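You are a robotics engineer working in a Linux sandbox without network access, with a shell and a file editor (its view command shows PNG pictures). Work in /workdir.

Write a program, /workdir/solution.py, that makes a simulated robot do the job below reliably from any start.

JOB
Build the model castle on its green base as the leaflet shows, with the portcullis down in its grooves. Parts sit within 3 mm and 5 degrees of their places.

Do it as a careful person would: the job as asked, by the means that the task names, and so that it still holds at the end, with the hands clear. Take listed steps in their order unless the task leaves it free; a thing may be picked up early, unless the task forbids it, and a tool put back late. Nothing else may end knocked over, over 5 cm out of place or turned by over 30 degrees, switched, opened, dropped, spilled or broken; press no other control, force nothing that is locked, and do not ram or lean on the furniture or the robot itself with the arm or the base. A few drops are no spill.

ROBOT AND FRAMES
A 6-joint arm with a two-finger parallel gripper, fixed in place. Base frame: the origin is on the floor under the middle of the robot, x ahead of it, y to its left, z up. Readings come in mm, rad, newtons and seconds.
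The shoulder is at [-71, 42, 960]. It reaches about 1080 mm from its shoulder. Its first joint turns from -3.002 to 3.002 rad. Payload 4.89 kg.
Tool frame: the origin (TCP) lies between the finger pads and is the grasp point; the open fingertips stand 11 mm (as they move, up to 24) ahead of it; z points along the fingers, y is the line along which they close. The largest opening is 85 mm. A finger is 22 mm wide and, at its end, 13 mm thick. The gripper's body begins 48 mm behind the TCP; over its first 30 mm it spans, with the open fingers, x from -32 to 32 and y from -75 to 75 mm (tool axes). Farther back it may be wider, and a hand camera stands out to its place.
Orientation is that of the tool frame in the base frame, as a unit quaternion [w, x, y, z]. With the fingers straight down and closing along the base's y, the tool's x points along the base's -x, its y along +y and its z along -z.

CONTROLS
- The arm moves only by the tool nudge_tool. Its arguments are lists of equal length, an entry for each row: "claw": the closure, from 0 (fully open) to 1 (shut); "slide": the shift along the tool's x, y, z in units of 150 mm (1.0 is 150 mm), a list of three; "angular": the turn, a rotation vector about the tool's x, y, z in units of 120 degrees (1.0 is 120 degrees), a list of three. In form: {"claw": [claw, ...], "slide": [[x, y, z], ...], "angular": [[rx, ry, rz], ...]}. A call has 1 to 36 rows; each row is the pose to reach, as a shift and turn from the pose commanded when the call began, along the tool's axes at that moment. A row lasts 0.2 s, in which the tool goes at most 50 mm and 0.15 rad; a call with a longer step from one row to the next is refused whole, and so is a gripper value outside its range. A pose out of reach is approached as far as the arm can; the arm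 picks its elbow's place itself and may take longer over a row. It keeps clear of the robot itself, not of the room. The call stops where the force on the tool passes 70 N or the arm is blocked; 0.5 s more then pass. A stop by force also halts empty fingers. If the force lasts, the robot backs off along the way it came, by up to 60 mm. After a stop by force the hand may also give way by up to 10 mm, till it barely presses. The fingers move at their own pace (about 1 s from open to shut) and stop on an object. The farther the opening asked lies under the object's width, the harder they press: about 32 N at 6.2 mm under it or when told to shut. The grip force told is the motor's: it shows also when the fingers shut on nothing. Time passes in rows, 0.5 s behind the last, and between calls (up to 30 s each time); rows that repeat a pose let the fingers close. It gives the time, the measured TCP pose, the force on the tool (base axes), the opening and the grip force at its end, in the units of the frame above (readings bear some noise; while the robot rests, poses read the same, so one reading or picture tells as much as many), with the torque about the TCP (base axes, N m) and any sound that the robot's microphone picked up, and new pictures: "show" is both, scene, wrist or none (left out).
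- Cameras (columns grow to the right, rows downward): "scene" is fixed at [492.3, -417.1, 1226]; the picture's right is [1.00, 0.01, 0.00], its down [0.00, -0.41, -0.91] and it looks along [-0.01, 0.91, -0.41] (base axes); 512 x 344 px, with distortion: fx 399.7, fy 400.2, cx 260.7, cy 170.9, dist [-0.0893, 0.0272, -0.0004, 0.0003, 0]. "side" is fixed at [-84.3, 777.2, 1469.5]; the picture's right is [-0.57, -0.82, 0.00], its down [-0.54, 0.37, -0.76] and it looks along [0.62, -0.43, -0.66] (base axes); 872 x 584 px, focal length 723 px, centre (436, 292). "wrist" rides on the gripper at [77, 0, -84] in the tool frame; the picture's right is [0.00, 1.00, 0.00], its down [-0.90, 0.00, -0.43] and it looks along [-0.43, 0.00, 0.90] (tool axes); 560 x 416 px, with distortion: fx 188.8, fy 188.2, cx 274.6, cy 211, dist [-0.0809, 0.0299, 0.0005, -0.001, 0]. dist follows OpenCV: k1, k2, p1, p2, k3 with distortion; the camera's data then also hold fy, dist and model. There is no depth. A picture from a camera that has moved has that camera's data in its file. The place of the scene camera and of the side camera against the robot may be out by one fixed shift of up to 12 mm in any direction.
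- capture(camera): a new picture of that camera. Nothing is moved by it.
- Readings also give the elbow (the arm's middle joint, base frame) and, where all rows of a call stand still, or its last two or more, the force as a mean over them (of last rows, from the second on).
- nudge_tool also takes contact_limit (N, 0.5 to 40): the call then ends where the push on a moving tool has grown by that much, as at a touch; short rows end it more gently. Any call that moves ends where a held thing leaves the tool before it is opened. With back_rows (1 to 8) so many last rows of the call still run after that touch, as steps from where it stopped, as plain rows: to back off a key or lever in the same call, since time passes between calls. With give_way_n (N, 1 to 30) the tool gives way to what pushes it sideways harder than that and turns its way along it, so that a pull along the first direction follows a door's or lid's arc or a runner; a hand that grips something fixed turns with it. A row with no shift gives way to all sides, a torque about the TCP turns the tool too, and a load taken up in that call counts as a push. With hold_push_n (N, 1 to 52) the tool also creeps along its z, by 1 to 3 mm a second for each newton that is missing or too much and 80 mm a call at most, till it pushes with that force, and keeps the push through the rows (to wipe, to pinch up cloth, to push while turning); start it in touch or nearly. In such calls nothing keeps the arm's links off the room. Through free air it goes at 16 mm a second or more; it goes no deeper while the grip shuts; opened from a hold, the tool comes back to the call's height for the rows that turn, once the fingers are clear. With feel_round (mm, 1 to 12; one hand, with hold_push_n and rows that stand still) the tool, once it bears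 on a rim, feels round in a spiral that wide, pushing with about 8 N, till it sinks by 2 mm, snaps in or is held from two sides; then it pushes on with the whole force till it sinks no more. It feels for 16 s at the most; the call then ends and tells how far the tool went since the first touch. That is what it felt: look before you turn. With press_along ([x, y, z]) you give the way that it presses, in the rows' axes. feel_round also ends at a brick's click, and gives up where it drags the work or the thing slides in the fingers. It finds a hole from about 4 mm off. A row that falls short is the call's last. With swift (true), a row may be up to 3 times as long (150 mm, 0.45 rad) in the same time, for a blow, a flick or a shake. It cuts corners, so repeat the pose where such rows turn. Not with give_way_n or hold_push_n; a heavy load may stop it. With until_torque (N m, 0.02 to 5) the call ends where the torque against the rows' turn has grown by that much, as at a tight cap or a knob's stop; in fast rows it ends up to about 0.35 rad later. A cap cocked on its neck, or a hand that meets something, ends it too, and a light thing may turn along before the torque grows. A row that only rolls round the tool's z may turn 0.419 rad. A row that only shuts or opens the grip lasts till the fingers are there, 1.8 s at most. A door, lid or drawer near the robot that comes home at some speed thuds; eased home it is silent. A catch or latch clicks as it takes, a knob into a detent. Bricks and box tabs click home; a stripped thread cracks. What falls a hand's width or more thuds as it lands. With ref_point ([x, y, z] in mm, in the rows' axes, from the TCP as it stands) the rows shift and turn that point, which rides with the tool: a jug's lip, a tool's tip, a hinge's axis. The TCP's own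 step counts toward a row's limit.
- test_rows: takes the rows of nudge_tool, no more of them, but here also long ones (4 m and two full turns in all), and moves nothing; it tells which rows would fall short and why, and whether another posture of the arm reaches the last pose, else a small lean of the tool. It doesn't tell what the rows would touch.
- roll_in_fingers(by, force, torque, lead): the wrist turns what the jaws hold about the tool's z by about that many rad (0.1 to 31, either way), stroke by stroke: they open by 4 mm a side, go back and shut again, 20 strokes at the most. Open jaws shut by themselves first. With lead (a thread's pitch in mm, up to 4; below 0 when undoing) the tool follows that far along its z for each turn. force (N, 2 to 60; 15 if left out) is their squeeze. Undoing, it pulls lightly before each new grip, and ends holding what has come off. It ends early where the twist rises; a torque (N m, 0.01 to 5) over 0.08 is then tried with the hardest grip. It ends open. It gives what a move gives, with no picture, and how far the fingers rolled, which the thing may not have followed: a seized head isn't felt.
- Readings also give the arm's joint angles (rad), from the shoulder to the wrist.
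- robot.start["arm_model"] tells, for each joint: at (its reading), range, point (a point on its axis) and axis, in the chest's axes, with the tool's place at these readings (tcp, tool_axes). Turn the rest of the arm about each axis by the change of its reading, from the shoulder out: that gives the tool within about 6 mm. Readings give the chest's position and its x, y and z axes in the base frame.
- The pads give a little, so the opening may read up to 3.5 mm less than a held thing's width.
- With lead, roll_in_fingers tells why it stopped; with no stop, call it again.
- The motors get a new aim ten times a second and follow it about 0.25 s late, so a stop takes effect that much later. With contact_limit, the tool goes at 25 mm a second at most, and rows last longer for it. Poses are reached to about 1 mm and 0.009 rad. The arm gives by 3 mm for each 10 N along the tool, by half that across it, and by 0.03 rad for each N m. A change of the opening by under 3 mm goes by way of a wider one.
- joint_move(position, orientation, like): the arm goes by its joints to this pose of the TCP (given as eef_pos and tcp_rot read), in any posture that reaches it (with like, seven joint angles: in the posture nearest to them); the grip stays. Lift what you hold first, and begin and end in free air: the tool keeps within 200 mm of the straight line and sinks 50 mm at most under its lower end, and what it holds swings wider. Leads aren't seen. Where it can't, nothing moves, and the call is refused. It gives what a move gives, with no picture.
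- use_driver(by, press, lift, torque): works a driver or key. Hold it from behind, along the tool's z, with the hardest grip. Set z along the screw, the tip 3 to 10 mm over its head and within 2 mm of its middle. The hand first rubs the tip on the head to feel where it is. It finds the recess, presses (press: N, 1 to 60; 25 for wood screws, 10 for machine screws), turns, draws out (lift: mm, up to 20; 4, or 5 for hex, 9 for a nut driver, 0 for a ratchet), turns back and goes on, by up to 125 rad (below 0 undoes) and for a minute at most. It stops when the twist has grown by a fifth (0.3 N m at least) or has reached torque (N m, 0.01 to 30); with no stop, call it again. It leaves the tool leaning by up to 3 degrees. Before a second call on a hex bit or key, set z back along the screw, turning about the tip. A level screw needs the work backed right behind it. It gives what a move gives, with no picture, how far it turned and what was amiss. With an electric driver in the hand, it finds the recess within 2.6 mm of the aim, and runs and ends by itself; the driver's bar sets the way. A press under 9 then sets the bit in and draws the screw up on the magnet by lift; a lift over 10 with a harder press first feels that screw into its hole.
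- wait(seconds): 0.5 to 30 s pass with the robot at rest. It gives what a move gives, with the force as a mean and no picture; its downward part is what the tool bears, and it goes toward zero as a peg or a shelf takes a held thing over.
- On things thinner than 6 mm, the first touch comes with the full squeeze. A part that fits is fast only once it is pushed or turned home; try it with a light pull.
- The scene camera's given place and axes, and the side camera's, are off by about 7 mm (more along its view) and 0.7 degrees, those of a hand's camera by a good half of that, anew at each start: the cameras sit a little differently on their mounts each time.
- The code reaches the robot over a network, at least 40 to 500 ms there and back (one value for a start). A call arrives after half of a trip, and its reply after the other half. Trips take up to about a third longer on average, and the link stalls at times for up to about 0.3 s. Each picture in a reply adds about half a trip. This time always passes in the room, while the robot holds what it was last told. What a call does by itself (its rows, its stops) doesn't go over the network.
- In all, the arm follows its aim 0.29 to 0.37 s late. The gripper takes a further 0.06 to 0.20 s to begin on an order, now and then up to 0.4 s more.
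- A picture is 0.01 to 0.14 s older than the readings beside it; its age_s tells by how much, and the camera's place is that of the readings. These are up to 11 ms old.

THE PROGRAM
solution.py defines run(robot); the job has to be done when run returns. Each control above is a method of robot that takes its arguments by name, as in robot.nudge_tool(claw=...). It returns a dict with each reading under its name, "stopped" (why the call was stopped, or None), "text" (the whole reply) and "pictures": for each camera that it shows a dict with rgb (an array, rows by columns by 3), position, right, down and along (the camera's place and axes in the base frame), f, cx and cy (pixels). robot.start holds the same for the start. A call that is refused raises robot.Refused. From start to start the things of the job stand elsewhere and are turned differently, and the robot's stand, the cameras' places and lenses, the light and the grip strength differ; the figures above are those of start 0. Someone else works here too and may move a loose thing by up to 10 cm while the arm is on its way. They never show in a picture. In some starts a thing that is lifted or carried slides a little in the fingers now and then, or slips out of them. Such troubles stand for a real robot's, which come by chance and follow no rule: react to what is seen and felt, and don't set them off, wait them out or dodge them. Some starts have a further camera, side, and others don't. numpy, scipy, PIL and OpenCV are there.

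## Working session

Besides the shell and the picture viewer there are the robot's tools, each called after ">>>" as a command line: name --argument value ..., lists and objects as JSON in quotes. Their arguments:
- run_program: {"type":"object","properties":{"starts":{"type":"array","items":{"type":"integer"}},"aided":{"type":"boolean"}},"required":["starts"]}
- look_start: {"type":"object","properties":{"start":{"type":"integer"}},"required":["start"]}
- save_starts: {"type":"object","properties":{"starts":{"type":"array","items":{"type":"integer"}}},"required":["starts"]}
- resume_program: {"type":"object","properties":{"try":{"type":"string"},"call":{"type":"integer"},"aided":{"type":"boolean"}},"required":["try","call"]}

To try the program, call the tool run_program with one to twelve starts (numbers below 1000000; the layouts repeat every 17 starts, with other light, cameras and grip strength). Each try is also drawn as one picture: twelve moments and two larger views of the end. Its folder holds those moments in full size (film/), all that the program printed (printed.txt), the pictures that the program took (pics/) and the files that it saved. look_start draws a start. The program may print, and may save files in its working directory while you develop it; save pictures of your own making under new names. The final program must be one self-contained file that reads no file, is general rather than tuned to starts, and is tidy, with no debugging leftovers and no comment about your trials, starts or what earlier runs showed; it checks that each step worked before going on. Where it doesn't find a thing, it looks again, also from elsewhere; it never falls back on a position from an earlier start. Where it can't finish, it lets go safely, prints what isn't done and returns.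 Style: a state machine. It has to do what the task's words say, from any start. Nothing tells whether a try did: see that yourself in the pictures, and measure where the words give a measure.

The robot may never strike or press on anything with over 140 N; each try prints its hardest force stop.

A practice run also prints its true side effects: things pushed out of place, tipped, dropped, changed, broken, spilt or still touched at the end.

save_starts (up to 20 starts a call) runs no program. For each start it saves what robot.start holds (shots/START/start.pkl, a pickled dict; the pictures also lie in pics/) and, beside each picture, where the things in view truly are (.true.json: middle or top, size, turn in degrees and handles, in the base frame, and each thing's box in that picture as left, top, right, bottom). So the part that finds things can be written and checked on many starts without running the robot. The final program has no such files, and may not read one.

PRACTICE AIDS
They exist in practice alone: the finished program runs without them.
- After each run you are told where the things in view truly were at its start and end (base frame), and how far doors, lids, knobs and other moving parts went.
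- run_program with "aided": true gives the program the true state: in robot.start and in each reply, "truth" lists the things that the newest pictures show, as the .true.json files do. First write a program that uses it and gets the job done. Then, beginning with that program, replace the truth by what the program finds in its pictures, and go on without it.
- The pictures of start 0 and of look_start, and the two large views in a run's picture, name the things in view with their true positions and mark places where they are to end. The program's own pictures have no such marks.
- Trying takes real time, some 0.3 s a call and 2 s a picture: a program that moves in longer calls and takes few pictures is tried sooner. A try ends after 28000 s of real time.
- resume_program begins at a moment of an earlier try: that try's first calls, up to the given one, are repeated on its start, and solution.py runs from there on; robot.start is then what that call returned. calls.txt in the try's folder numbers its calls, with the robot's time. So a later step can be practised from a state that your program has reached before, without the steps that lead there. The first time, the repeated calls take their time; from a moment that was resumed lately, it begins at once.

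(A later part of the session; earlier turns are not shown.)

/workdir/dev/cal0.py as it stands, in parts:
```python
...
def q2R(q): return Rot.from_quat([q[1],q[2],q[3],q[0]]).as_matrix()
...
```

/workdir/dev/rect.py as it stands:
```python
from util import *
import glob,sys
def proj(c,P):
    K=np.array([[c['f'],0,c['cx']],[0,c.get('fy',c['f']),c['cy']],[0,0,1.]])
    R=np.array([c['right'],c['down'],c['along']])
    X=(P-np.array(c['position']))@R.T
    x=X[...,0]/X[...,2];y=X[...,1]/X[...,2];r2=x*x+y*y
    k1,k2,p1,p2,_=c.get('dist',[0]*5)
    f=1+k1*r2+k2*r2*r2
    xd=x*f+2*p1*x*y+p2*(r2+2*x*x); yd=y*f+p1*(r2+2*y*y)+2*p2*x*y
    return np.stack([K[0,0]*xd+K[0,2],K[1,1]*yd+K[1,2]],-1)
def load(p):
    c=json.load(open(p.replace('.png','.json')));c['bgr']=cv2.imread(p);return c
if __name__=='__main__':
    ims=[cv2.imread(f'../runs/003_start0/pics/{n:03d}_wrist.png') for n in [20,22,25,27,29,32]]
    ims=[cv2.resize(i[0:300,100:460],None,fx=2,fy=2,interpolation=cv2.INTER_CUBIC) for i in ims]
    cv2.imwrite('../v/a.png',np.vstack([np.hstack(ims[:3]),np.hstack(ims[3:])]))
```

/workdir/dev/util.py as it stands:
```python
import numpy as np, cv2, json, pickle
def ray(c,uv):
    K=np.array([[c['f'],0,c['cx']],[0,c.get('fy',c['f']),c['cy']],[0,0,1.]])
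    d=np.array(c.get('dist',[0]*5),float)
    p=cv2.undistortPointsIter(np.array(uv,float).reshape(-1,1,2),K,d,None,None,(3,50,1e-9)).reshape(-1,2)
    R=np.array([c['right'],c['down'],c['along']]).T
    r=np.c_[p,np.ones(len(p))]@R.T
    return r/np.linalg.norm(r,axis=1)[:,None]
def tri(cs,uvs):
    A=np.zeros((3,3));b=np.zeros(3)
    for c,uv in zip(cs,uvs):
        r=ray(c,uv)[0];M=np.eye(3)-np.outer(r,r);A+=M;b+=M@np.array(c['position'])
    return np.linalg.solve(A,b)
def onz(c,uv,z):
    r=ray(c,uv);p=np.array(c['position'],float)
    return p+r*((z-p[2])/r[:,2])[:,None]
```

```bash
cd /workdir/dev; cat > t1.py <<'E'
from cal0 import *
A=[];b=[];rs=[]
for t,r in L:
    c=r['pictures']['wrist'];Rc=np.array([c['right'],c['down'],c['along']]).T
    Rt=q2R(r['tcp_rot']);rs.append(Rot.from_matrix(Rt.T@Rc))
M=Rot.concatenate(rs).mean();print(M.as_matrix(),np.degrees(np.arcsin(M.as_matrix()[0,2])))
print(np.degrees((Rot.concatenate(rs)*M.inv()).as_rotvec()).std(0))
for t,r in L:
    c=r['pictures']['wrist'];Rc=np.array([c['right'],c['down'],c['along']]).T
    Rt=Rc@M.as_matrix().T
    A.append(np.c_[Rt,np.eye(3)[:,:2]]);b.append(c['position']-r['eef_pos'])
x=np.linalg.lstsq(np.vstack(A),np.concatenate(b),rcond=None)[0];print(x)
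e=(np.concatenate(b)-np.vstack(A)@x).reshape(-1,3);print(e.std(0))
for (t,r),q in list(zip(L,e))[::4]: print(t,r['eef_pos'],q.round(2))
for s in range(17):
    d=pickle.load(open(f'../shots/{s}/start.pkl','rb'));c=d['pictures']['wrist'];Rc=np.array([c['right'],c['down'],c['along']]).T
    Rt=Rc@M.as_matrix().T
    am=d['arm_model']
    print(s,(c['position']-Rt@x[:3]-d['eef_pos']).round(2),(np.array(am['tcp'])+d['chest position']-d['eef_pos']).round(1),np.degrees(Rot.from_matrix(Rt@q2R(d['tcp_rot']).T).as_rotvec()).round(2),c['f'],c['cx'],c['cy'],c['dist'][:2],d['grip_width'])
E
python3 t1.py
```

```text
[[-4.93429746e-04 -9.02631288e-01 -4.30414352e-01]
 [ 9.99999872e-01 -4.95239205e-04 -1.07829305e-04]
 [-1.15827957e-04 -4.30414350e-01  9.02631416e-01]] -25.493858842537716
[0.05147989 0.04522926 0.0465554 ]
[ 7.68351524e+01 -2.06205870e-02 -8.45547697e+01  7.86632430e-01
  1.98563752e-01]
[0.15764538 0.1344531  0.16497565]
base [511.0, 384.6, 849.7] [ 0.17  0.   -0.14]
base [446.5, 343.0, 849.7] [-0.22 -0.08  0.01]
base [512.3, 385.8, 849.7] [ 0.36 -0.03  0.15]
base [479.9, 316.9, 849.9] [-0.1  -0.16 -0.04]
base [416.4, 403.8, 784.9] [-0.12  0.08 -0.21]
keep [645.7, 520.1, 840.1] [0.04 0.18 0.02]
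keep [646.1, 520.2, 839.9] [ 0.05 -0.02  0.02]
roof [631.8, 408.7, 824.9] [-0.02 -0.01  0.25]
turret [593.7, 535.5, 834.6] [ 0.22 -0.16  0.26]
lintel [575.8, 482.4, 824.8] [ 0.   -0.12  0.17]
port [341.8, 477.7, 815.2] [ 0.06 -0.09 -0.02]
port [342.6, 478.0, 814.5] [ 0.26  0.26 -0.1 ]
pier [509.5, 572.9, 819.8] [ 0.09 -0.05 -0.26]
pier2 [661.5, 240.5, 820.0] [ 0.11 -0.09  0.04]
swall [387.3, 589.1, 813.2] [-0.02  0.02  0.11]
lwall [627.4, 594.4, 834.3] [-0.04  0.15  0.  ]
lwall [627.4, 593.6, 833.2] [-0.09  0.09 -0.31]
tall [757.9, 370.6, 819.2] [ 0.16 -0.01  0.05]
short [741.9, 269.8, 819.6] [-0.37 -0.2  -0.12]
cone [450.2, 546.3, 813.4] [-0.05 -0.09 -0.18]
batt [277.7, 510.9, 782.2] [-0.08  0.36 -0.02]
batt [277.8, 511.0, 783.2] [ 0.1  -0.1   0.14]
0 [ 0.62  0.26 -0.28] [-0.1 -0.1 -0.4] [-0.03  0.02 -0.01] 188.8 274.6 211.0 [-0.0809  0.0299] 85.1
1 [ 0.18 -0.9  -0.3 ] [ 0.1  0.2 -0.3] [-0.02  0.04  0.02] 188.8 274.6 211.0 [-0.0809  0.0299] 85.4
2 [-0.98 -1.2   0.12] [-0.2  0.   0. ] [-0.05  0.02 -0.  ] 188.8 274.6 211.0 [-0.0809  0.0299] 85.2
3 [ 1.   -0.04  0.1 ] [0.  0.1 0.1] [ 0.04  0.03 -0.01] 188.8 274.6 211.0 [-0.0809  0.0299] 85.3
4 [-0.64 -0.55 -0.03] [ 0.  -0.2 -0.1] [ 0.05 -0.02  0.04] 188.8 274.6 211.0 [-0.0809  0.0299] 85.3
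5 [-0.21 -1.38  0.1 ] [-0.1  0.   0.1] [ 0.02  0.08 -0.05] 188.8 274.6 211.0 [-0.0809  0.0299] 85.1
6 [-0.88  1.39  0.02] [ 0.  -0.1  0. ] [0.07 0.02 0.  ] 188.8 274.6 211.0 [-0.0809  0.0299] 85.3
7 [-0.01  1.1   0.09] [-0.2  0.  -0. ] [-0.06 -0.04  0.04] 188.8 274.6 211.0 [-0.0809  0.0299] 85.2
8 [-2.06 -0.6  -0.54] [-0.1 -0.3 -0.1] [-0.09  0.06  0.06] 188.8 274.6 211.0 [-0.0809  0.0299] 85.1
9 [ 1.22 -0.5  -0.16] [ 0.2 -0.1 -0.1] [0.01 0.08 0.04] 188.8 274.6 211.0 [-0.0809  0.0299] 85.4
10 [ 0.91  0.55 -0.47] [ 0.1  0.  -0.1] [-0.01  0.01 -0.  ] 188.8 274.6 211.0 [-0.0809  0.0299] 85.3
11 [-0.96  0.22 -0.06] [ 0.  -0.2 -0.2] [-0.04  0.    0.04] 188.8 274.6 211.0 [-0.0809  0.0299] 85.3
12 [-1.27 -0.81 -0.05] [0. 0. 0.] [-0.08 -0.   -0.09] 188.8 274.6 211.0 [-0.0809  0.0299] 85.4
13 [1.25 0.44 0.07] [-0.1  0.1  0. ] [ 0.   -0.01  0.01] 188.8 274.6 211.0 [-0.0809  0.0299] 85.1
14 [-0.92  0.37 -0.09] [-0.1 -0.1  0. ] [ 0.06  0.1  -0.02] 188.8 274.6 211.0 [-0.0809  0.0299] 85.0
15 [ 0.99 -0.77  0.1 ] [-0.1 -0.1 -0.3] [-0.08 -0.04  0.02] 188.8 274.6 211.0 [-0.0809  0.0299] 85.1
16 [-0.94 -1.16  0.27] [-0.2  0.1  0.2] [-0.05 -0.02 -0.01] 188.8 274.6 211.0 [-0.0809  0.0299] 85.1
```

```bash
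cd /workdir; python3 -c "
import cv2,numpy as np
ims=[cv2.imread(f'shots/{s}/pics/000_wrist.png')[:330,30:530] for s in range(16)]
cv2.imwrite(f'v/a.png',np.vstack([np.hstack(ims[i*4:i*4+4]) for i in range(4)]))
"
```

```text
(no output)
```

View /workdir/v/a.png

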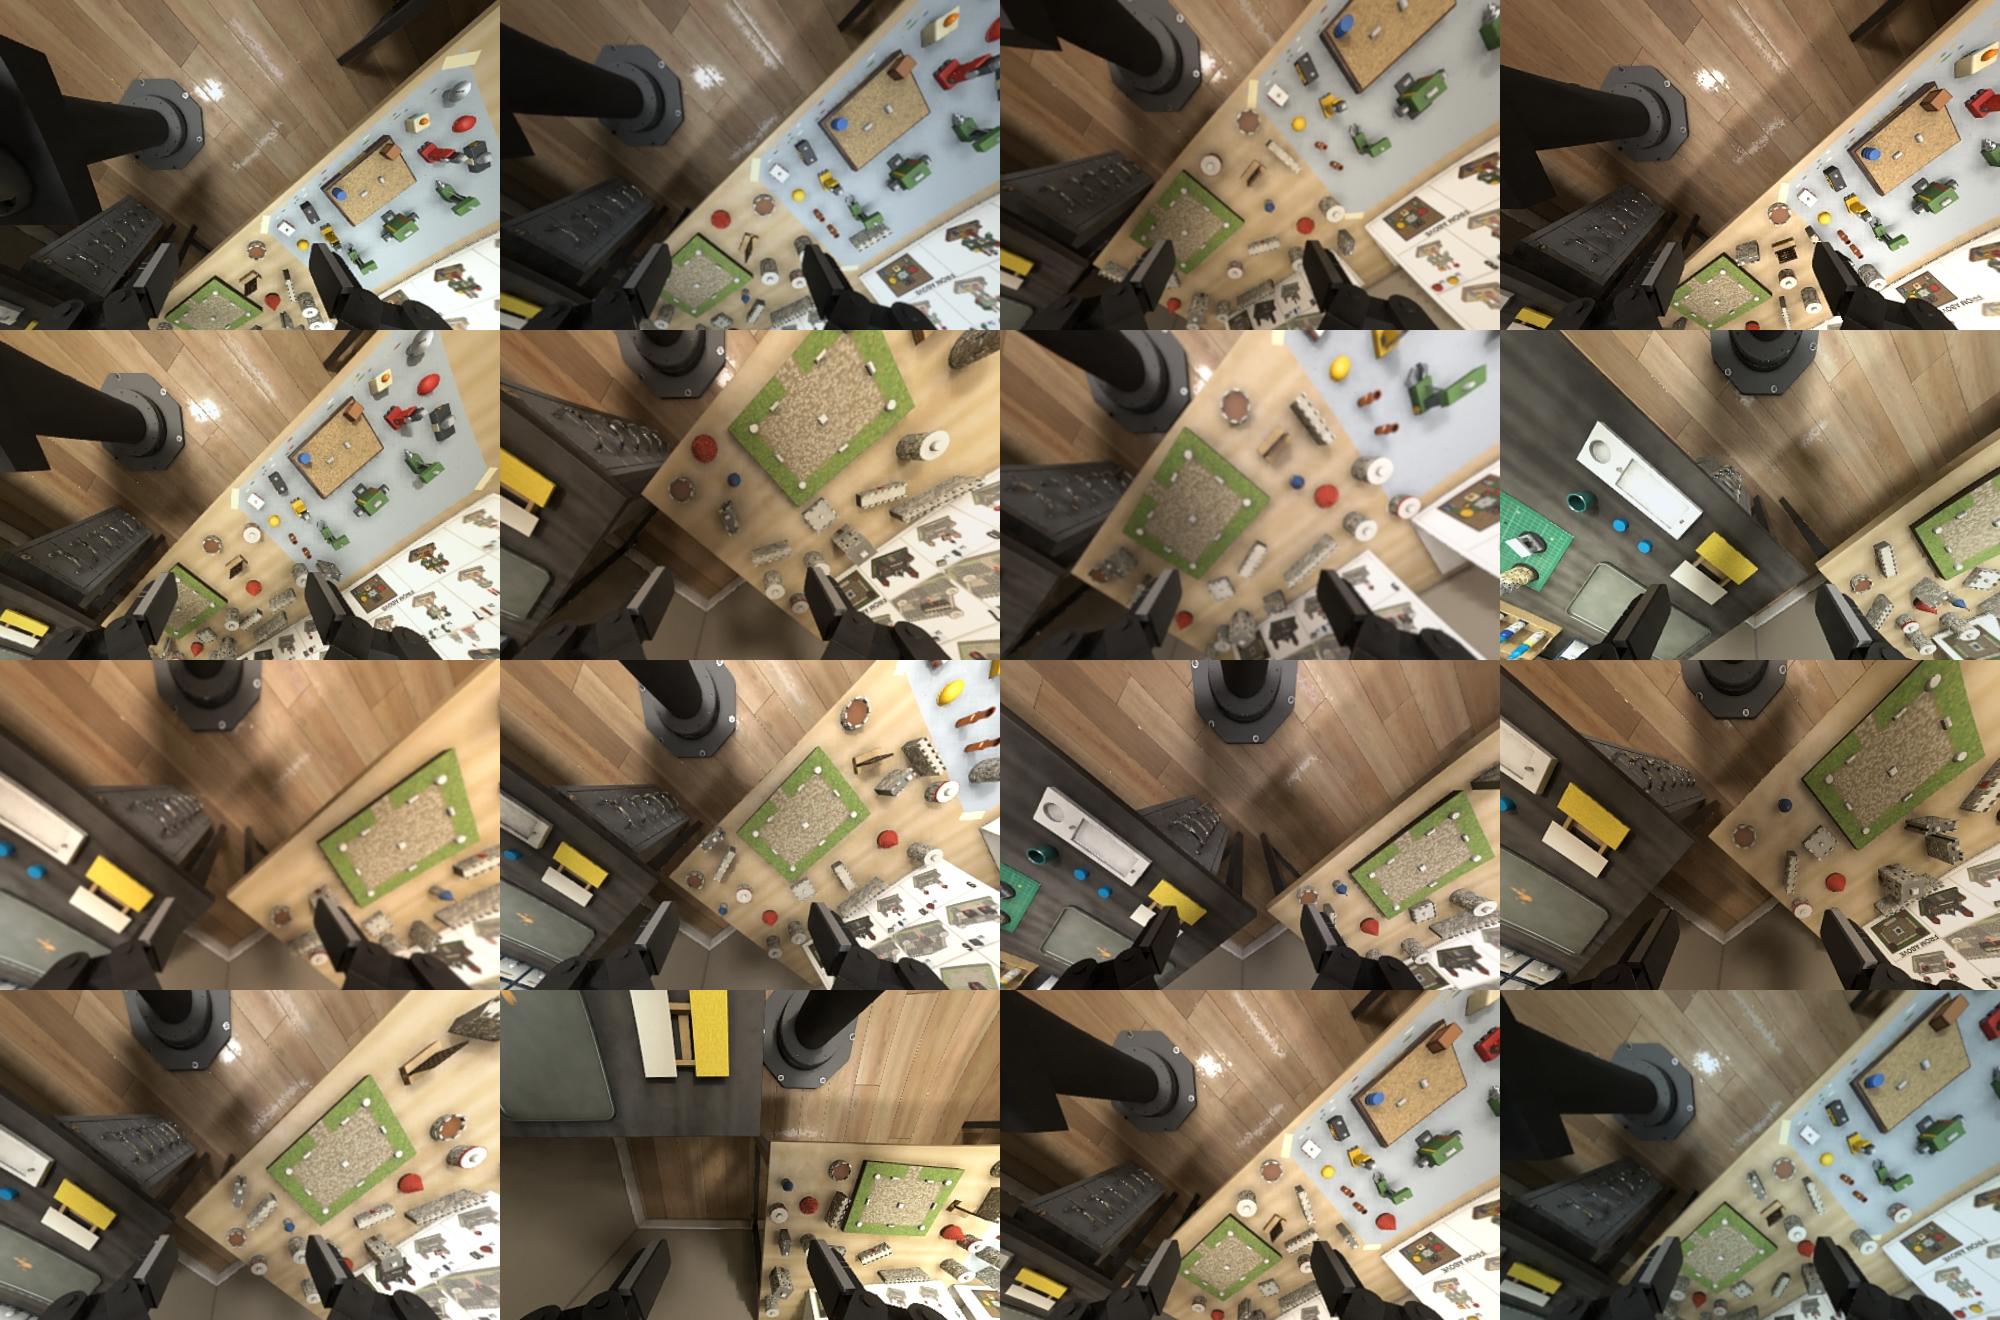

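View /workdir/v/c.png

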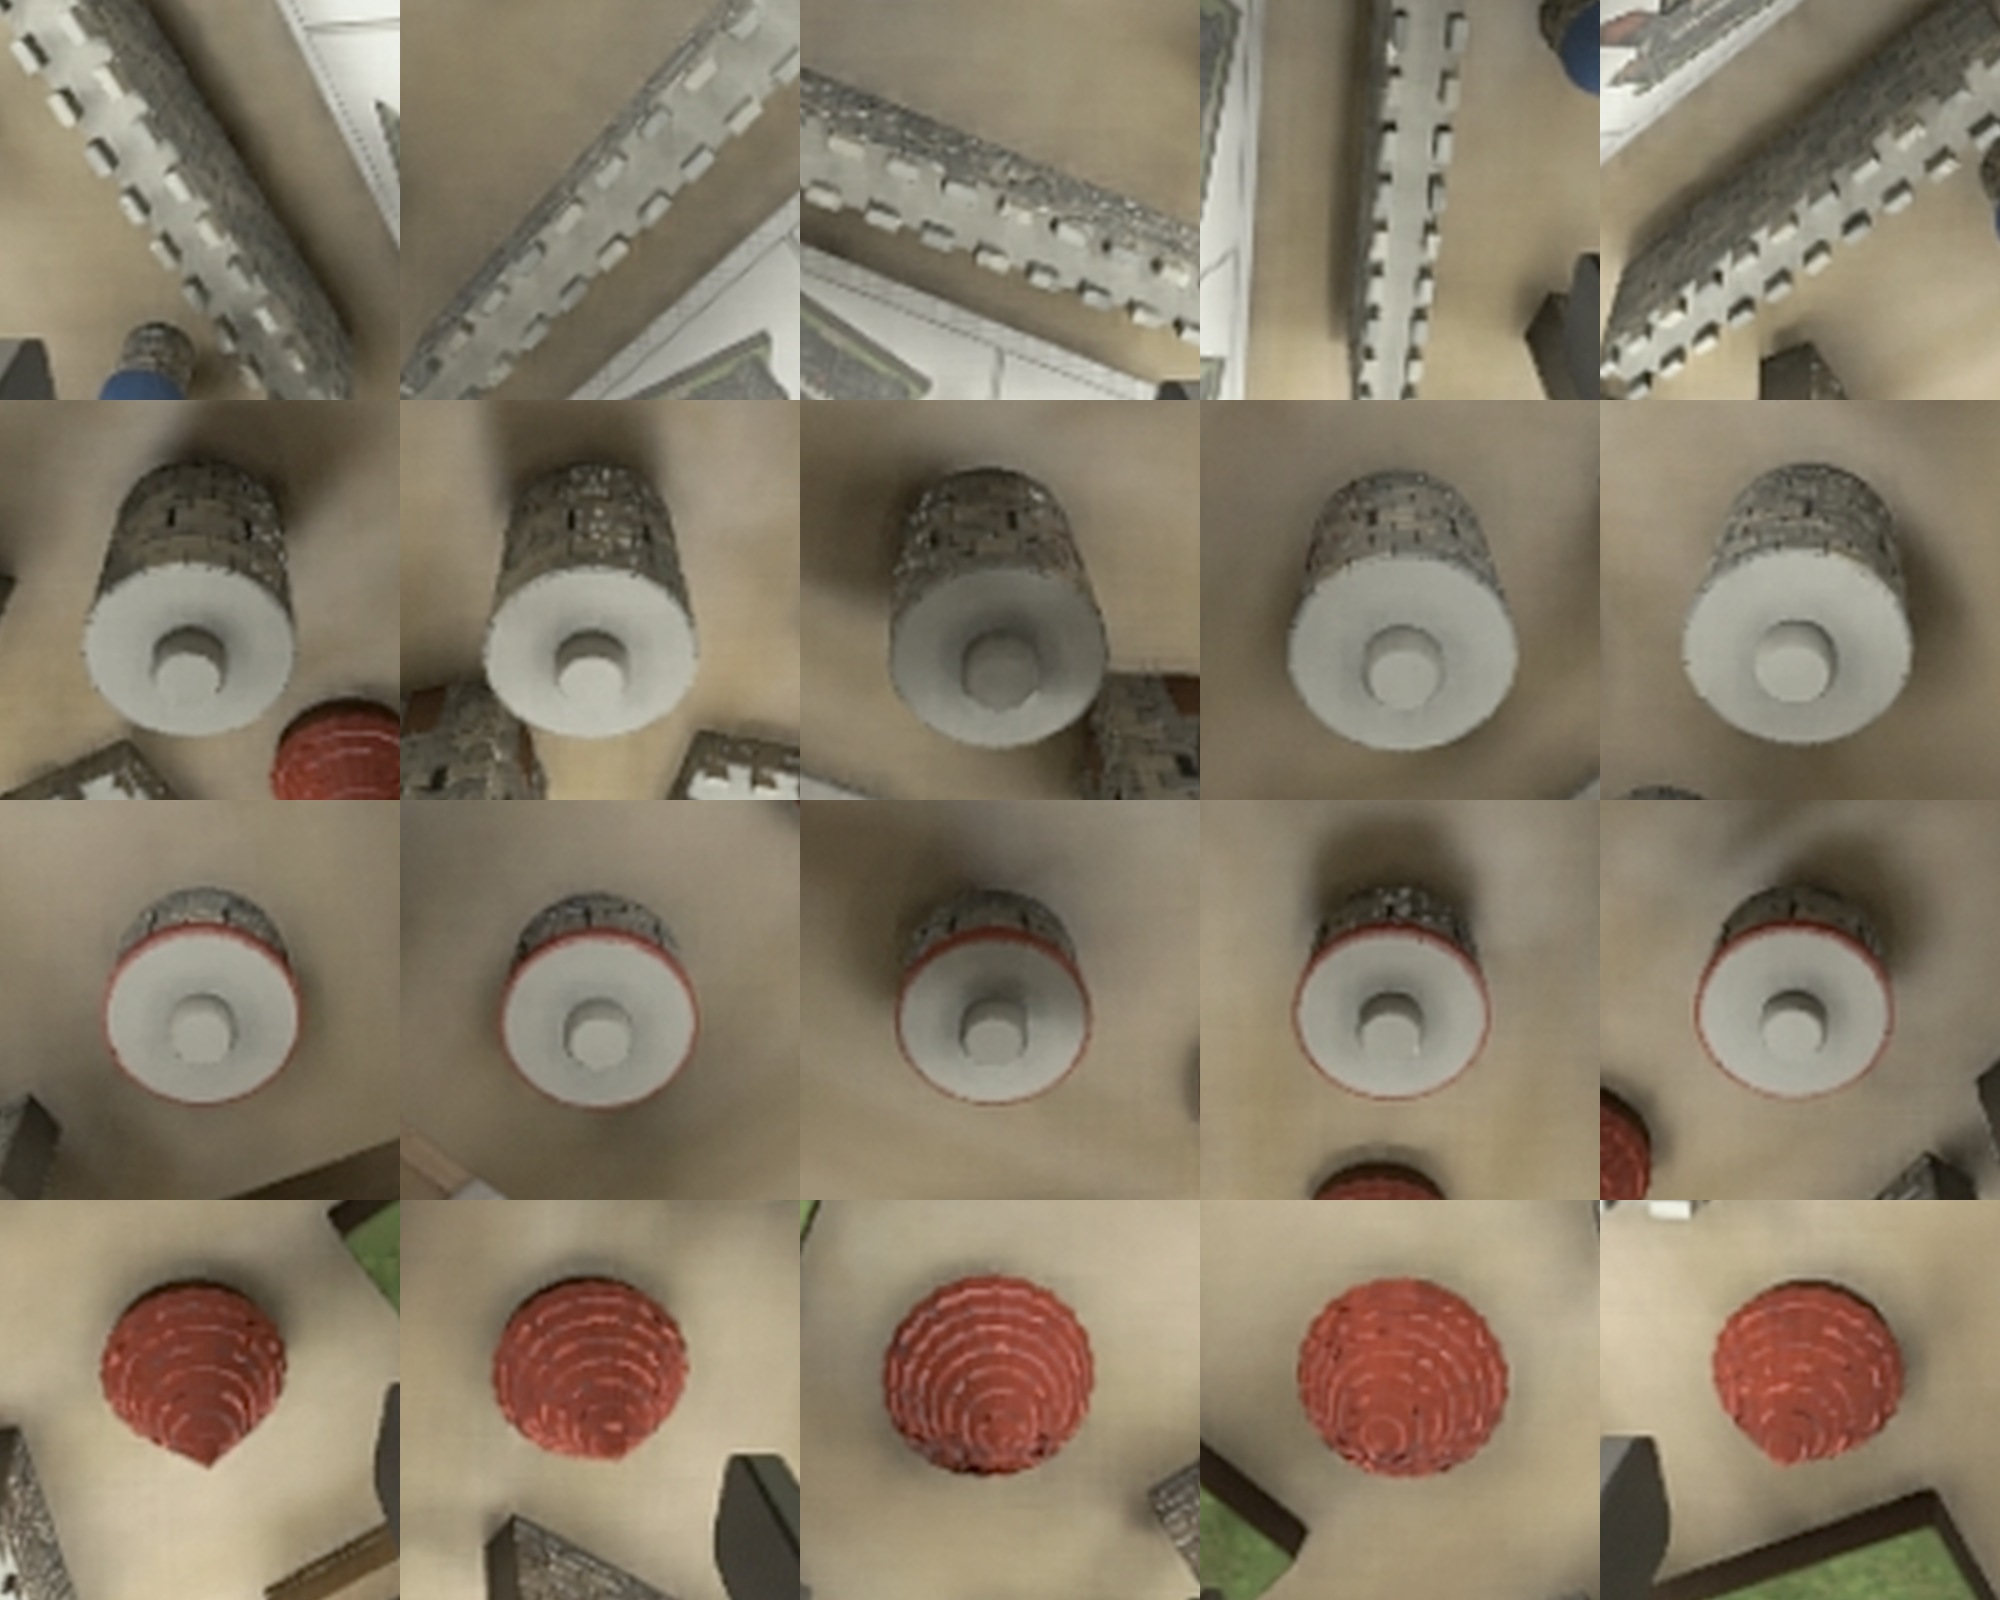

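```bash
cd /workdir/dev; cat > t2.py <<'E'
from rect import *
im=np.full((700,1400,3),255,np.uint8)
allp=[]
for s in range(17):
    T={}
    for c in ['scene','side','wrist']:
        for x in json.load(open(f'../shots/{s}/pics/000_{c}.true.json'))['things']: T[(x['name'],tuple(x['centre']))]=x
    T=list(T.values());b=T[0];a=np.radians(b['yaw']);R=np.array([[np.cos(a),np.sin(a)],[-np.sin(a),np.cos(a)]])
    P=np.array([R@(np.array(x['centre'][:2])-b['centre'][:2]) for x in T[1:]]);allp.append(P)
    W=np.array([x['centre'][:2] for x in T[1:]]);D=np.linalg.norm(P[:,None]-P,axis=2)+np.eye(len(P))*999
    print(s,P.min(0).round(),P.max(0).round(),'reach',np.linalg.norm(W-[60,0],axis=1).min().round(),np.linalg.norm(W-[60,0],axis=1).max().round(),'mind',D.min().round(), [ (x['tilt'],x['foot_top_z'][0]) for x in T if x['tilt'] or x['foot_top_z'][0]!=740])
E
python3 t2.py
```

```text
0 [-308.  -74.] [266. 286.] reach 517.0 890.0 mind 59.0 []
1 [-385.  -83.] [259. 287.] reach 550.0 917.0 mind 73.0 []
2 [-279.  -55.] [253. 381.] reach 482.0 986.0 mind 70.0 []
3 [-334.  -84.] [250. 247.] reach 576.0 893.0 mind 64.0 []
4 [-382.  -77.] [255. 243.] reach 551.0 852.0 mind 61.0 []
5 [-341.  -98.] [259. 279.] reach 469.0 877.0 mind 78.0 []
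6 [-264.  -91.] [306. 292.] reach 510.0 864.0 mind 55.0 []
7 [-318.  -75.] [270. 246.] reach 582.0 953.0 mind 56.0 []
8 [-404.  -88.] [256. 265.] reach 597.0 938.0 mind 59.0 []
9 [-316. -121.] [287. 257.] reach 453.0 812.0 mind 63.0 []
10 [-344. -105.] [279. 233.] reach 534.0 861.0 mind 68.0 []
11 [-325.  -86.] [283. 288.] reach 436.0 877.0 mind 64.0 []
12 [-313.  -98.] [288. 262.] reach 579.0 950.0 mind 64.0 []
13 [-377.  -99.] [284. 363.] reach 418.0 851.0 mind 63.0 []
14 [-354.  -94.] [281. 336.] reach 547.0 993.0 mind 80.0 []
15 [-383.  -89.] [264. 322.] reach 507.0 901.0 mind 64.0 []
16 [-269.  -79.] [282. 274.] reach 588.0 929.0 mind 57.0 []
```

```bash
cd /workdir; cat > dev/exp2_common.py <<'E'
import numpy as np, cv2, pickle, math
from scipy.spatial.transform import Rotation as Rot
UP=np.array([0,0,1.])
def q2R(q): return Rot.from_quat([q[1],q[2],q[3],q[0]]).as_matrix()
def rot(v): return Rot.from_rotvec(v).as_matrix()
def wrap(a): return (a+math.pi)%(2*math.pi)-math.pi
def down(yaw):
    c,s=math.cos(yaw),math.sin(yaw)
    return np.array([[c,s,0],[s,-c,0],[0,0,-1.]])
def split(R):
    ax=np.cross(-UP,R[:,2]);s=np.linalg.norm(ax)
    lean=ax*(math.atan2(s,-R[2,2])/s) if s>1e-9 else np.zeros(3)
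    x=rot(-lean)@R[:,0]
    return math.atan2(x[1],x[0]),lean
def ik(p,R):
    W=p-242*R[:,2]-np.array([60,0,960.])
    q1=math.atan2(W[1],W[0])-math.asin(133.3/math.hypot(W[0],W[1]))
    er=np.array([math.cos(q1),math.sin(q1),0]);el=np.cross(UP,er)
    a5=np.cross(R[:,2],el);a5/=np.linalg.norm(a5)
    J=W-100*a5
    return math.hypot(J@er,J[2]),math.atan2(-a5@R[:,1]*-1,-a5@R[:,0]),q1
class Arm:
    def __init__(s,robot):
        s.r=robot; s.last=robot.start; s.p=np.array(robot.start['eef_pos']); s.R=q2R(robot.start['tcp_rot']); s.claw=0; s.log=[]
    def go(s,p,R=None,claw=None,show='none',step=45,hold=0,quiet=False,**kw):
        R=s.R if R is None else R; p=np.array(p,float)
        if claw is not None: s.claw=claw
        y0,l0=split(s.R);y1,l1=split(R)
        a0,a1=ik(s.p,s.R),ik(p,R)
        guess=(a1[2]-a1[1])-(a0[2]-a0[1])
        dy=guess+wrap(y1-y0-guess)
        if abs(dy)>2.9:
            s.go((s.p+p)/2,rot((l0+l1)/2)@down(y0+dy/2)); return s.go(p,R,None,show,step,hold,**kw)
        n=max(1,math.ceil(np.linalg.norm(p-s.p)/step),math.ceil(math.hypot(dy,np.linalg.norm(l1-l0))/.135))
        f=[(i+1)/n for i in range(n)]+[1]*hold
        r=s.r.nudge_tool(claw=[s.claw]*len(f),slide=[(s.R.T@(p-s.p)*t/150).tolist() for t in f],angular=[(Rot.from_matrix(s.R.T@rot(l0+(l1-l0)*t)@down(y0+dy*t)).as_rotvec()/math.radians(120)).tolist() for t in f],show=show,**kw)
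        s.last=r
        pm=np.array(r['eef_pos']);Rm=q2R(r['tcp_rot'])
        if not quiet: print('go',p.round(1),'err',(pm-p).round(2),np.degrees(Rot.from_matrix(Rm@R.T).as_rotvec()).round(2),'F',r['ft_force'],'w',r['grip_width'],r['stopped'],'t',r['time'],'q6',r['joint angles'][6],round(a1[1],3),round(a1[0]))
        if r['stopped'] or (np.linalg.norm(pm-p)>3 and np.linalg.norm(r['ft_force'])<4): s.p,s.R=pm,Rm
        else: s.p,s.R=p,R
        return r
    def look(s,tag,p,R=None,**kw):
        r=s.go(p,R,hold=1,show='wrist',**kw); s.log.append((tag,r)); return r
    def save(s,n='log.pkl'): pickle.dump(s.log,open(n,'wb'))
E
cat dev/exp2_common.py > solution.py; cat >> solution.py <<'E'
def run(robot):
    a=Arm(robot)
    print(ik(a.p,a.R),robot.start['joint angles'])
    T=robot.start['truth'];b=T[0];y=math.radians(b['yaw'])
    a.log.append(('start',robot.start))
    B=np.array([*b['centre'][:2],740.]); ex=np.array([math.cos(y),math.sin(y),0]); ey=np.cross(UP,ex)
    y0=y-math.pi/2
    def at(tag,u,v,h,dy,pitch=0,roll=0):
        R=down(y0+math.radians(dy))@rot(np.radians([roll,pitch,0]))
        p=B+ex*u+ey*v+UP*h
        while ik(p,R)[0]>800: p[:2]-=(p[:2]-[60,0])/np.linalg.norm(p[:2]-[60,0])*5
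        r=a.look(tag,p,R)
        if r['stopped']: raise RuntimeError
    at('high',0,0,280,0)
    at('cal',0,30,125,0)
    at('cal',0,0,110,0,0,22)
    at('cal',0,0,110,0,0,-22)
    at('cal',-20,20,110,60)
    at('cal',-20,-20,125,120)
    at('cal',0,-20,110,150,20)
    for u in range(250,-481,-90): at('sur',u,20,130,90)
    for u in range(-370,351,90): at('sur',u,190,130,-90)
    at('cal',20,20,110,-60)
    at('cal',20,-20,125,-120)
    a.save()
E
```

```text
(no output)
```

>>> run_program --starts '[0,2,6]' --aided true

```text
start 0: the program ran to its end; ended at 57 s after 28 calls; force stops 0; side effects: none; picture: runs/006_start0/film.png
truly, at the start (base frame, mm): castle base middle [484.0, 357.0, 752.0], turned -45.0 degrees; tall tower drum middle [426.0, 617.0, 768.0], turned 33.0 degrees; tall tower drum middle [485.0, 646.0, 768.0], turned 38.0 degrees; tall tower drum middle [748.0, 376.0, 768.0], turned -28.0 degrees; tall tower drum middle [865.0, 380.0, 768.0], turned -141.0 degrees; short tower drum middle [393.0, 702.0, 757.0], turned 90.0 degrees; red cone roof middle [427.0, 527.0, 761.0], turned 54.0 degrees; round battlement middle [258.0, 478.0, 749.0], turned 45.0 degrees; short castle wall middle [361.0, 564.0, 761.0], turned -163.0 degrees; gate pier middle [510.0, 573.0, 767.0], turned 31.0 degrees; short tower drum middle [740.0, 274.0, 757.0], turned -39.0 degrees; red cone roof middle [681.0, 330.0, 761.0], turned -146.0 degrees; round battlement middle [565.0, 198.0, 749.0], turned -162.0 degrees; short castle wall middle [693.0, 190.0, 761.0], turned 54.0 degrees; gate pier middle [662.0, 240.0, 767.0], turned -34.0 degrees; long castle wall middle [600.0, 588.0, 761.0], turned 138.0 degrees
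truly, at the end (base frame, mm): castle base middle [484.0, 357.0, 752.0], turned -45.0 degrees; tall tower drum middle [426.0, 617.0, 768.0], turned 33.0 degrees; tall tower drum middle [485.0, 646.0, 768.0], turned 38.0 degrees; tall tower drum middle [748.0, 376.0, 768.0], turned -28.0 degrees; tall tower drum middle [865.0, 380.0, 768.0], turned -141.0 degrees; short tower drum middle [393.0, 702.0, 757.0], turned 90.0 degrees; red cone roof middle [427.0, 527.0, 761.0], turned 54.0 degrees; round battlement middle [258.0, 478.0, 749.0], turned 45.0 degrees; short castle wall middle [361.0, 564.0, 761.0], turned -163.0 degrees; gate pier middle [510.0, 573.0, 767.0], turned 31.0 degrees; short tower drum middle [740.0, 274.0, 757.0], turned -39.0 degrees; red cone roof middle [681.0, 330.0, 761.0], turned -146.0 degrees; round battlement middle [565.0, 198.0, 749.0], turned -162.0 degrees; short castle wall middle [693.0, 190.0, 761.0], turned 54.0 degrees; gate pier middle [662.0, 240.0, 767.0], turned -34.0 degrees; long castle wall middle [600.0, 588.0, 761.0], turned 138.0 degrees
2.258 552
go [611.3 258.  870. ] err [ 0.12  0.19 -0.5 ] [-0.06  0.15  0.23] F [-0.1, 0.8, -0.5] w 85.1 None t 21.0 q6 -2.143 -2.139 517
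go [547.6 321.6 870. ] err [ 0.36  0.76 -0.2 ] [-0.06  0.15  0.23] F [0.3, -0.1, -0.7] w 85.1 None t 22.6 q6 -2.007 -2.003 493
go [484.  385.3 870. ] err [ 0.3   0.62 -0.7 ] [-0.06  0.15  0.23] F [-0.7, 0.9, 0.4] w 85.1 None t 24.2 q6 -1.857 -1.853 482
go [420.4 448.9 870. ] err [-0.96  0.68 -0.6 ] [-0.06  0.15  0.23] F [0.4, 0.5, 0.1] w 85.1 None t 25.7 q6 -1.698 -1.695 484
go [356.7 512.6 870. ] err [-1.72  0.24 -0.6 ] [-0.06  0.15  0.23] F [0.8, -0.4, 0.5] w 85.1 None t 27.1 q6 -1.539 -1.537 501
go [293.1 576.2 870. ] err [-1.08  0.8   0.  ] [-0.17  0.19  0.23] F [0.4, -0.5, -0.3] w 85.1 None t 28.6 q6 -1.389 -1.386 529
go [229.4 639.8 870. ] err [-0.84 -0.44  0.1 ] [-0.17  0.19  0.23] F [-0.5, 0.3, 0.4] w 85.1 None t 30.1 q6 -1.251 -1.247 569
go [165.8 703.5 870. ] err [-0.6   0.22 -0.1 ] [-0.17  0.19  0.23] F [0.0, 0.1, 0.1] w 85.1 None t 31.7 q6 -1.127 -1.123 618
go [261.3 728.2 870. ] err [ 0.14 -0.33 -0.1 ] [-0.04  0.11  0.03] F [0.3, 0.1, 0.5] w 85.1 None t 35.0 q6 0.337 0.338 661
go [356.7 753.  870. ] err [ 0.18  0.02 -0.3 ] [-0.17  0.19 -0.03] F [-0.4, 0.5, -0.2] w 85.1 None t 38.4 q6 1.813 1.815 715
go [420.4 689.3 870. ] err [0.34 0.66 1.  ] [-0.17  0.19 -0.03] F [-0.4, -0.9, 0.4] w 85.1 None t 39.8 q6 1.702 1.702 683
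go [484.  625.7 870. ] err [ 0.1  0.6 -1.1] [-0.17  0.19 -0.03] F [0.1, 0.0, -0.3] w 85.1 None t 41.4 q6 1.581 1.583 662
go [547.6 562.1 870. ] err [ 0.36 -0.56  0.3 ] [-0.17  0.19 -0.03] F [-0.4, 0.3, 0.1] w 85.1 None t 43.0 q6 1.459 1.461 650
go [611.3 498.4 870. ] err [-0.68 -0.62 -0.5 ] [-0.17  0.19  0.08] F [0.6, 0.9, 0.0] w 85.1 None t 44.7 q6 1.339 1.34 649
go [674.9 434.8 870. ] err [ 0.28 -0.18 -0.5 ] [-0.17  0.19 -0.03] F [0.5, 0.0, 0.7] w 85.1 None t 46.3 q6 1.222 1.223 659
go [738.6 371.1 870. ] err [-0.16  0.36 -0.4 ] [-0.17  0.19 -0.03] F [0.1, -0.1, -0.6] w 85.1 None t 48.1 q6 1.112 1.113 679
go [802.2 307.5 870. ] err [ 0.8 -0.2 -0.5] [-0.17  0.19  0.08] F [0.3, -0.3, -1.0] w 85.1 None t 49.5 q6 1.011 1.011 709
go [865.8 243.9 870. ] err [-1.14  0.44  0.4 ] [-0.17  0.19 -0.03] F [-0.1, -0.5, -0.1] w 85.1 None t 50.9 q6 0.92 0.92 747
go [512.3 357.  850. ] err [ 0.62  0.4  -1.  ] [ 0.01  0.11 -0.06] F [-0.3, -0.4, -0.2] w 85.1 None t 53.8 q6 0.695 0.697 479
go [484.  328.7 865. ] err [ 0.    0.18 -0.2 ] [ 0.14  0.18 -0.05] F [-0.7, 0.2, 0.4] w 85.1 None t 56.4 q6 1.714 1.717 445

start 2: the program ran to its end; ended at 55 s after 28 calls; force stops 0; side effects: none; picture: runs/006_start2/film.png
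truly, at the start (base frame, mm): castle base middle [514.0, 302.0, 752.0], turned -44.0 degrees; tall tower drum middle [451.0, 638.0, 768.0], turned 44.0 degrees; tall tower drum middle [591.0, 582.0, 768.0], turned -123.0 degrees; tall tower drum middle [799.0, 382.0, 768.0], turned -91.0 degrees; tall tower drum middle [847.0, 288.0, 768.0], turned 31.0 degrees; short tower drum middle [357.0, 380.0, 757.0], turned -142.0 degrees; red cone roof middle [505.0, 593.0, 761.0], turned 141.0 degrees; round battlement middle [278.0, 453.0, 749.0], turned -167.0 degrees; short castle wall middle [339.0, 522.0, 761.0], turned -129.0 degrees; gate pier middle [543.0, 694.0, 767.0], turned -170.0 degrees; short tower drum middle [639.0, 421.0, 757.0], turned 70.0 degrees; red cone roof middle [792.0, 225.0, 761.0], turned -121.0 degrees; round battlement middle [629.0, 168.0, 749.0], turned 84.0 degrees; short castle wall middle [654.0, 93.0, 761.0], turned 56.0 degrees; gate pier middle [961.0, 400.0, 767.0], turned 50.0 degrees; long castle wall middle [731.0, 476.0, 761.0], turned 129.0 degrees
truly, at the end (base frame, mm): castle base middle [514.0, 302.0, 752.0], turned -44.0 degrees; tall tower drum middle [451.0, 638.0, 768.0], turned 44.0 degrees; tall tower drum middle [591.0, 582.0, 768.0], turned -123.0 degrees; tall tower drum middle [799.0, 382.0, 768.0], turned -91.0 degrees; tall tower drum middle [847.0, 288.0, 768.0], turned 31.0 degrees; short tower drum middle [357.0, 380.0, 757.0], turned -142.0 degrees; red cone roof middle [505.0, 593.0, 761.0], turned 141.0 degrees; round battlement middle [278.0, 453.0, 749.0], turned -167.0 degrees; short castle wall middle [339.0, 522.0, 761.0], turned -129.0 degrees; gate pier middle [543.0, 694.0, 767.0],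 turned -170.0 degrees; short tower drum middle [639.0, 421.0, 757.0], turned 70.0 degrees; red cone roof middle [792.0, 225.0, 761.0], turned -121.0 degrees; round battlement middle [629.0, 168.0, 749.0], turned 84.0 degrees; short castle wall middle [654.0, 93.0, 761.0], turned 56.0 degrees; gate pier middle [961.0, 400.0, 767.0], turned 50.0 degrees; long castle wall middle [731.0, 476.0, 761.0], turned 129.0 degrees
.359 570
go [643.  205.2 870. ] err [-3.09  2.66 -0.5 ] [-0.04 -0.11 -0.16] F [-0.1, 0.3, -0.4] w 85.2 None t 19.5 q6 -2.244 -2.253 526
go [578.2 267.8 870. ] err [ 2.05 -1.86  1.9 ] [-0.04 -0.11  0.31] F [-0.1, 0.2, 0.8] w 85.2 None t 20.9 q6 -2.136 -2.127 492
go [513.5 330.3 870. ] err [-1.81 -2.48  1.7 ] [ 0.07  0.47 -0.16] F [-1.2, 0.5, 0.4] w 85.2 None t 22.5 q6 -1.986 -1.984 470
go [448.8 392.8 870. ] err [ 2.23 -0.3  -1.6 ] [ 0.    0.   -0.16] F [-0.7, 0.1, 0.0] w 85.2 None t 24.1 q6 -1.827 -1.827 462
go [384.  455.3 870. ] err [5.27 0.98 0.2 ] [ 0.    0.   -0.16] F [1.2, -0.7, -0.2] w 85.2 None t 25.9 q6 -1.665 -1.662 468
go [319.3 517.8 870. ] err [ 0.32 -2.64 -1.5 ] [-0.19 -0.17  0.21] F [-0.2, 0.8, -0.8] w 85.2 None t 27.5 q6 -1.506 -1.499 488
go [254.5 580.4 870. ] err [-1.64  2.14  2.3 ] [ 0.28 -0.24 -0.31] F [-0.7, 0.5, -0.1] w 85.2 None t 29.1 q6 -1.339 -1.346 520
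go [189.8 642.9 870. ] err [-2.3   0.42  0.  ] [0.04 0.11 0.21] F [-1.3, -0.1, 0.1] w 85.2 None t 30.5 q6 -1.21 -1.207 563
go [284.8 669.3 870. ] err [-1.42  0.71 -1.9 ] [0.17 0.2  0.31] F [0.3, 0.4, -0.9] w 85.2 None t 33.8 q6 0.25 0.254 612
go [379.8 695.7 870. ] err [-2.63  2.   -1.8 ] [ 0.02  0.36 -0.05] F [0.0, -0.4, 0.7] w 85.2 None t 37.1 q6 1.735 1.733 671
go [444.6 633.2 870. ] err [ 4.23 -2.38 -0.5 ] [ 0.28 -0.24  0.06] F [-0.1, -0.4, 0.0] w 85.2 None t 38.7 q6 1.602 1.612 647
go [509.3 570.7 870. ] err [-4.61  0.64  0.7 ] [-0.34  0.38  0.21] F [-1.0, -0.6, -0.5] w 85.2 None t 40.1 q6 1.489 1.487 633
go [574.1 508.1 870. ] err [ 2.05  4.46 -0.3 ] [ 0.02 -0.26  0.21] F [1.3, -0.4, 0.5] w 85.2 None t 41.8 q6 1.361 1.362 629
go [638.8 445.6 870. ] err [-1.29 -0.02  2.2 ] [ 0.09  0.21 -0.31] F [-0.4, 0.5, 0.6] w 85.2 None t 43.4 q6 1.244 1.241 637
go [703.5 383.1 870. ] err [-1.03 -4.8   1.3 ] [ 0.09  0.21 -0.31] F [-0.3, 1.0, 0.2] w 85.2 None t 45.0 q6 1.124 1.126 655
go [768.3 320.6 870. ] err [ 2.03  2.02 -1.3 ] [-0.02 -0.36  0.21] F [0.3, 0.0, -0.8] w 85.2 None t 46.4 q6 1.019 1.021 683
go [833.  258.1 870. ] err [-3.41 -1.56 -1.2 ] [-0.06  0.15 -0.31] F [-0.1, 0.3, -0.9] w 85.2 None t 47.8 q6 0.929 0.926 720
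go [897.8 195.5 870. ] err [2.35 2.86 0.9 ] [-0.11  0.04  0.21] F [1.0, 0.6, -0.1] w 85.2 None t 49.4 q6 0.841 0.842 765
go [542.3 302.5 850. ] err [ 0.92 -2.49  2.9 ] [ 0.34 -0.04  0.11] F [-0.1, 0.5, -0.2] w 85.2 None t 52.2 q6 0.557 0.568 472
go [514.5 273.7 865. ] err [-1.29  1.58 -2.9 ] [-0.3  -0.21  0.01] F [1.1, 0.1, -0.3] w 85.2 None t 54.8 q6 1.585 1.58 439

start 6: the program ran to its end; ended at 54 s after 28 calls; force stops 0; side effects: none; picture: runs/006_start6/film.png
truly, at the start (base frame, mm): castle base middle [430.0, 388.0, 752.0], turned -39.0 degrees; tall tower drum middle [444.0, 696.0, 768.0], turned -91.0 degrees; tall tower drum middle [345.0, 691.0, 768.0], turned -137.0 degrees; tall tower drum middle [829.0, 394.0, 768.0], turned -49.0 degrees; tall tower drum middle [752.0, 431.0, 768.0], turned 142.0 degrees; short tower drum middle [408.0, 781.0, 757.0], turned -145.0 degrees; red cone roof middle [394.0, 632.0, 761.0], turned -43.0 degrees; round battlement middle [259.0, 470.0, 749.0], turned 174.0 degrees; short castle wall middle [278.0, 585.0, 761.0], turned -136.0 degrees; gate pier middle [632.0, 552.0, 767.0], turned 125.0 degrees; short tower drum middle [627.0, 296.0, 757.0], turned 130.0 degrees; red cone roof middle [704.0, 333.0, 761.0], turned -176.0 degrees; round battlement middle [568.0, 159.0, 749.0], turned 169.0 degrees; short castle wall middle [605.0, 246.0, 761.0], turned 142.0 degrees; gate pier middle [525.0, 233.0, 767.0], turned 34.0 degrees; long castle wall middle [525.0, 615.0, 761.0], turned -37.0 degrees
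truly, at the end (base frame, mm): castle base middle [430.0, 388.0, 752.0], turned -39.0 degrees; tall tower drum middle [444.0, 696.0, 768.0], turned -91.0 degrees; tall tower drum middle [345.0, 691.0, 768.0], turned -137.0 degrees; tall tower drum middle [829.0, 394.0, 768.0], turned -49.0 degrees; tall tower drum middle [752.0, 431.0, 768.0], turned 142.0 degrees; short tower drum middle [408.0, 781.0, 757.0], turned -145.0 degrees; red cone roof middle [394.0, 632.0, 761.0], turned -43.0 degrees; round battlement middle [259.0, 470.0, 749.0], turned 174.0 degrees; short castle wall middle [278.0, 585.0, 761.0], turned -136.0 degrees; gate pier middle [632.0, 552.0, 767.0], turned 125.0 degrees; short tower drum middle [627.0, 296.0, 757.0], turned 130.0 degrees; red cone roof middle [704.0, 333.0, 761.0], turned -176.0 degrees; round battlement middle [568.0, 159.0, 749.0], turned 169.0 degrees; short castle wall middle [605.0, 246.0, 761.0], turned 142.0 degrees; gate pier middle [525.0, 233.0, 767.0], turned 34.0 degrees; long castle wall middle [525.0, 615.0, 761.0], turned -37.0 degrees
71 -2.272 535
go [566.9 302.9 870. ] err [ 0.27 -0.75 -0.7 ] [-0.18 -0.18  0.1 ] F [0.5, 0.8, 0.3] w 85.3 None t 19.6 q6 -2.152 -2.15 499
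go [497.  359.5 870. ] err [-0.59 -0.89  0.6 ] [-0.18 -0.18  0.1 ] F [-0.3, -0.9, -0.3] w 85.3 None t 21.1 q6 -2.012 -2.01 475
go [427.  416.1 870. ] err [-0.64  0.67  0.  ] [-0.18 -0.18  0.1 ] F [1.0, 0.0, 0.0] w 85.3 None t 22.5 q6 -1.855 -1.856 464
go [357.1 472.8 870. ] err [-1.4   0.73  1.8 ] [-0.18 -0.18 -0.01] F [0.7, -0.1, -0.2] w 85.3 None t 23.9 q6 -1.689 -1.692 468
go [287.2 529.4 870. ] err [-2.26 -0.61  0.9 ] [-0.18 -0.18  0.1 ] F [0.6, 0.1, 0.4] w 85.3 None t 25.4 q6 -1.527 -1.529 485
go [217.2 586.  870. ] err [-2.61  0.65 -0.5 ] [-0.18 -0.18  0.1 ] F [-0.1, -0.6, -0.1] w 85.3 None t 26.8 q6 -1.37 -1.374 515
go [147.3 642.7 870. ] err [-0.17 -0.58 -0.1 ] [-0.18 -0.18  0.1 ] F [-0.7, 0.2, -0.3] w 85.3 None t 28.3 q6 -1.234 -1.232 556
go [ 77.3 699.3 870. ] err [-2.03  0.48 -0.3 ] [-0.18 -0.18  0.1 ] F [-0.1, -0.5, -1.1] w 85.3 None t 29.9 q6 -1.105 -1.107 606
go [169.7 733.9 870. ] err [ 0.22 -0.11 -0.7 ] [-0.15  0.31 -0.07] F [0.4, 0.6, 0.4] w 85.3 None t 33.1 q6 0.349 0.352 648
go [262.  768.5 870. ] err [1.27 0.69 0.4 ] [-0.14  0.29  0.1 ] F [-0.2, -0.1, 0.1] w 85.3 None t 36.4 q6 1.822 1.826 700
go [332.  711.9 870. ] err [ 1.03 -1.27  1.1 ] [-0.03  0.25  0.1 ] F [-0.2, -0.3, -0.8] w 85.3 None t 37.8 q6 1.705 1.711 668
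go [401.9 655.2 870. ] err [0.69 0.07 0.2 ] [-0.03  0.25  0.1 ] F [-0.2, 0.9, 0.9] w 85.3 None t 39.3 q6 1.585 1.589 645
go [471.9 598.6 870. ] err [ 0.54 -1.09 -0.4 ] [-0.03  0.25  0.1 ] F [1.2, -0.2, -0.4] w 85.3 None t 40.9 q6 1.459 1.464 633
go [541.8 542.  870. ] err [ 1.9  -1.35 -0.6 ] [-0.03  0.25  0.1 ] F [-0.7, -0.3, -0.3] w 85.3 None t 42.2 q6 1.333 1.34 631
go [611.7 485.3 870. ] err [-0.74 -0.61  0.1 ] [-0.03  0.25  0.1 ] F [-0.6, -0.1, -0.2] w 85.3 None t 43.8 q6 1.216 1.22 641
go [681.7 428.7 870. ] err [-0.49  1.23  2.  ] [0.04 0.11 0.1 ] F [-0.2, -0.9, -0.8] w 85.3 None t 45.2 q6 1.107 1.107 661
go [751.6 372.  870. ] err [-1.33  0.87 -0.1 ] [0.  0.  0.1] F [0.4, -0.3, 0.4] w 85.3 None t 46.7 q6 1.002 1.004 691
go [821.6 315.4 870. ] err [-0.37 -0.7  -2.1 ] [0.  0.  0.1] F [-0.8, 0.6, -0.3] w 85.3 None t 48.2 q6 0.908 0.911 729
go [458.1 391.  850. ] err [-0.23  2.04 -1.3 ] [ 0.11 -0.12 -0.18] F [0.3, -0.9, -0.1] w 85.3 None t 50.9 q6 0.698 0.692 461
go [433.  359.9 865. ] err [-0.56  0.43  0.  ] [-0.06 -0.09  0.1 ] F [0.3, -0.2, 0.2] w 85.3 None t 53.5 q6 1.712 1.712 427
```

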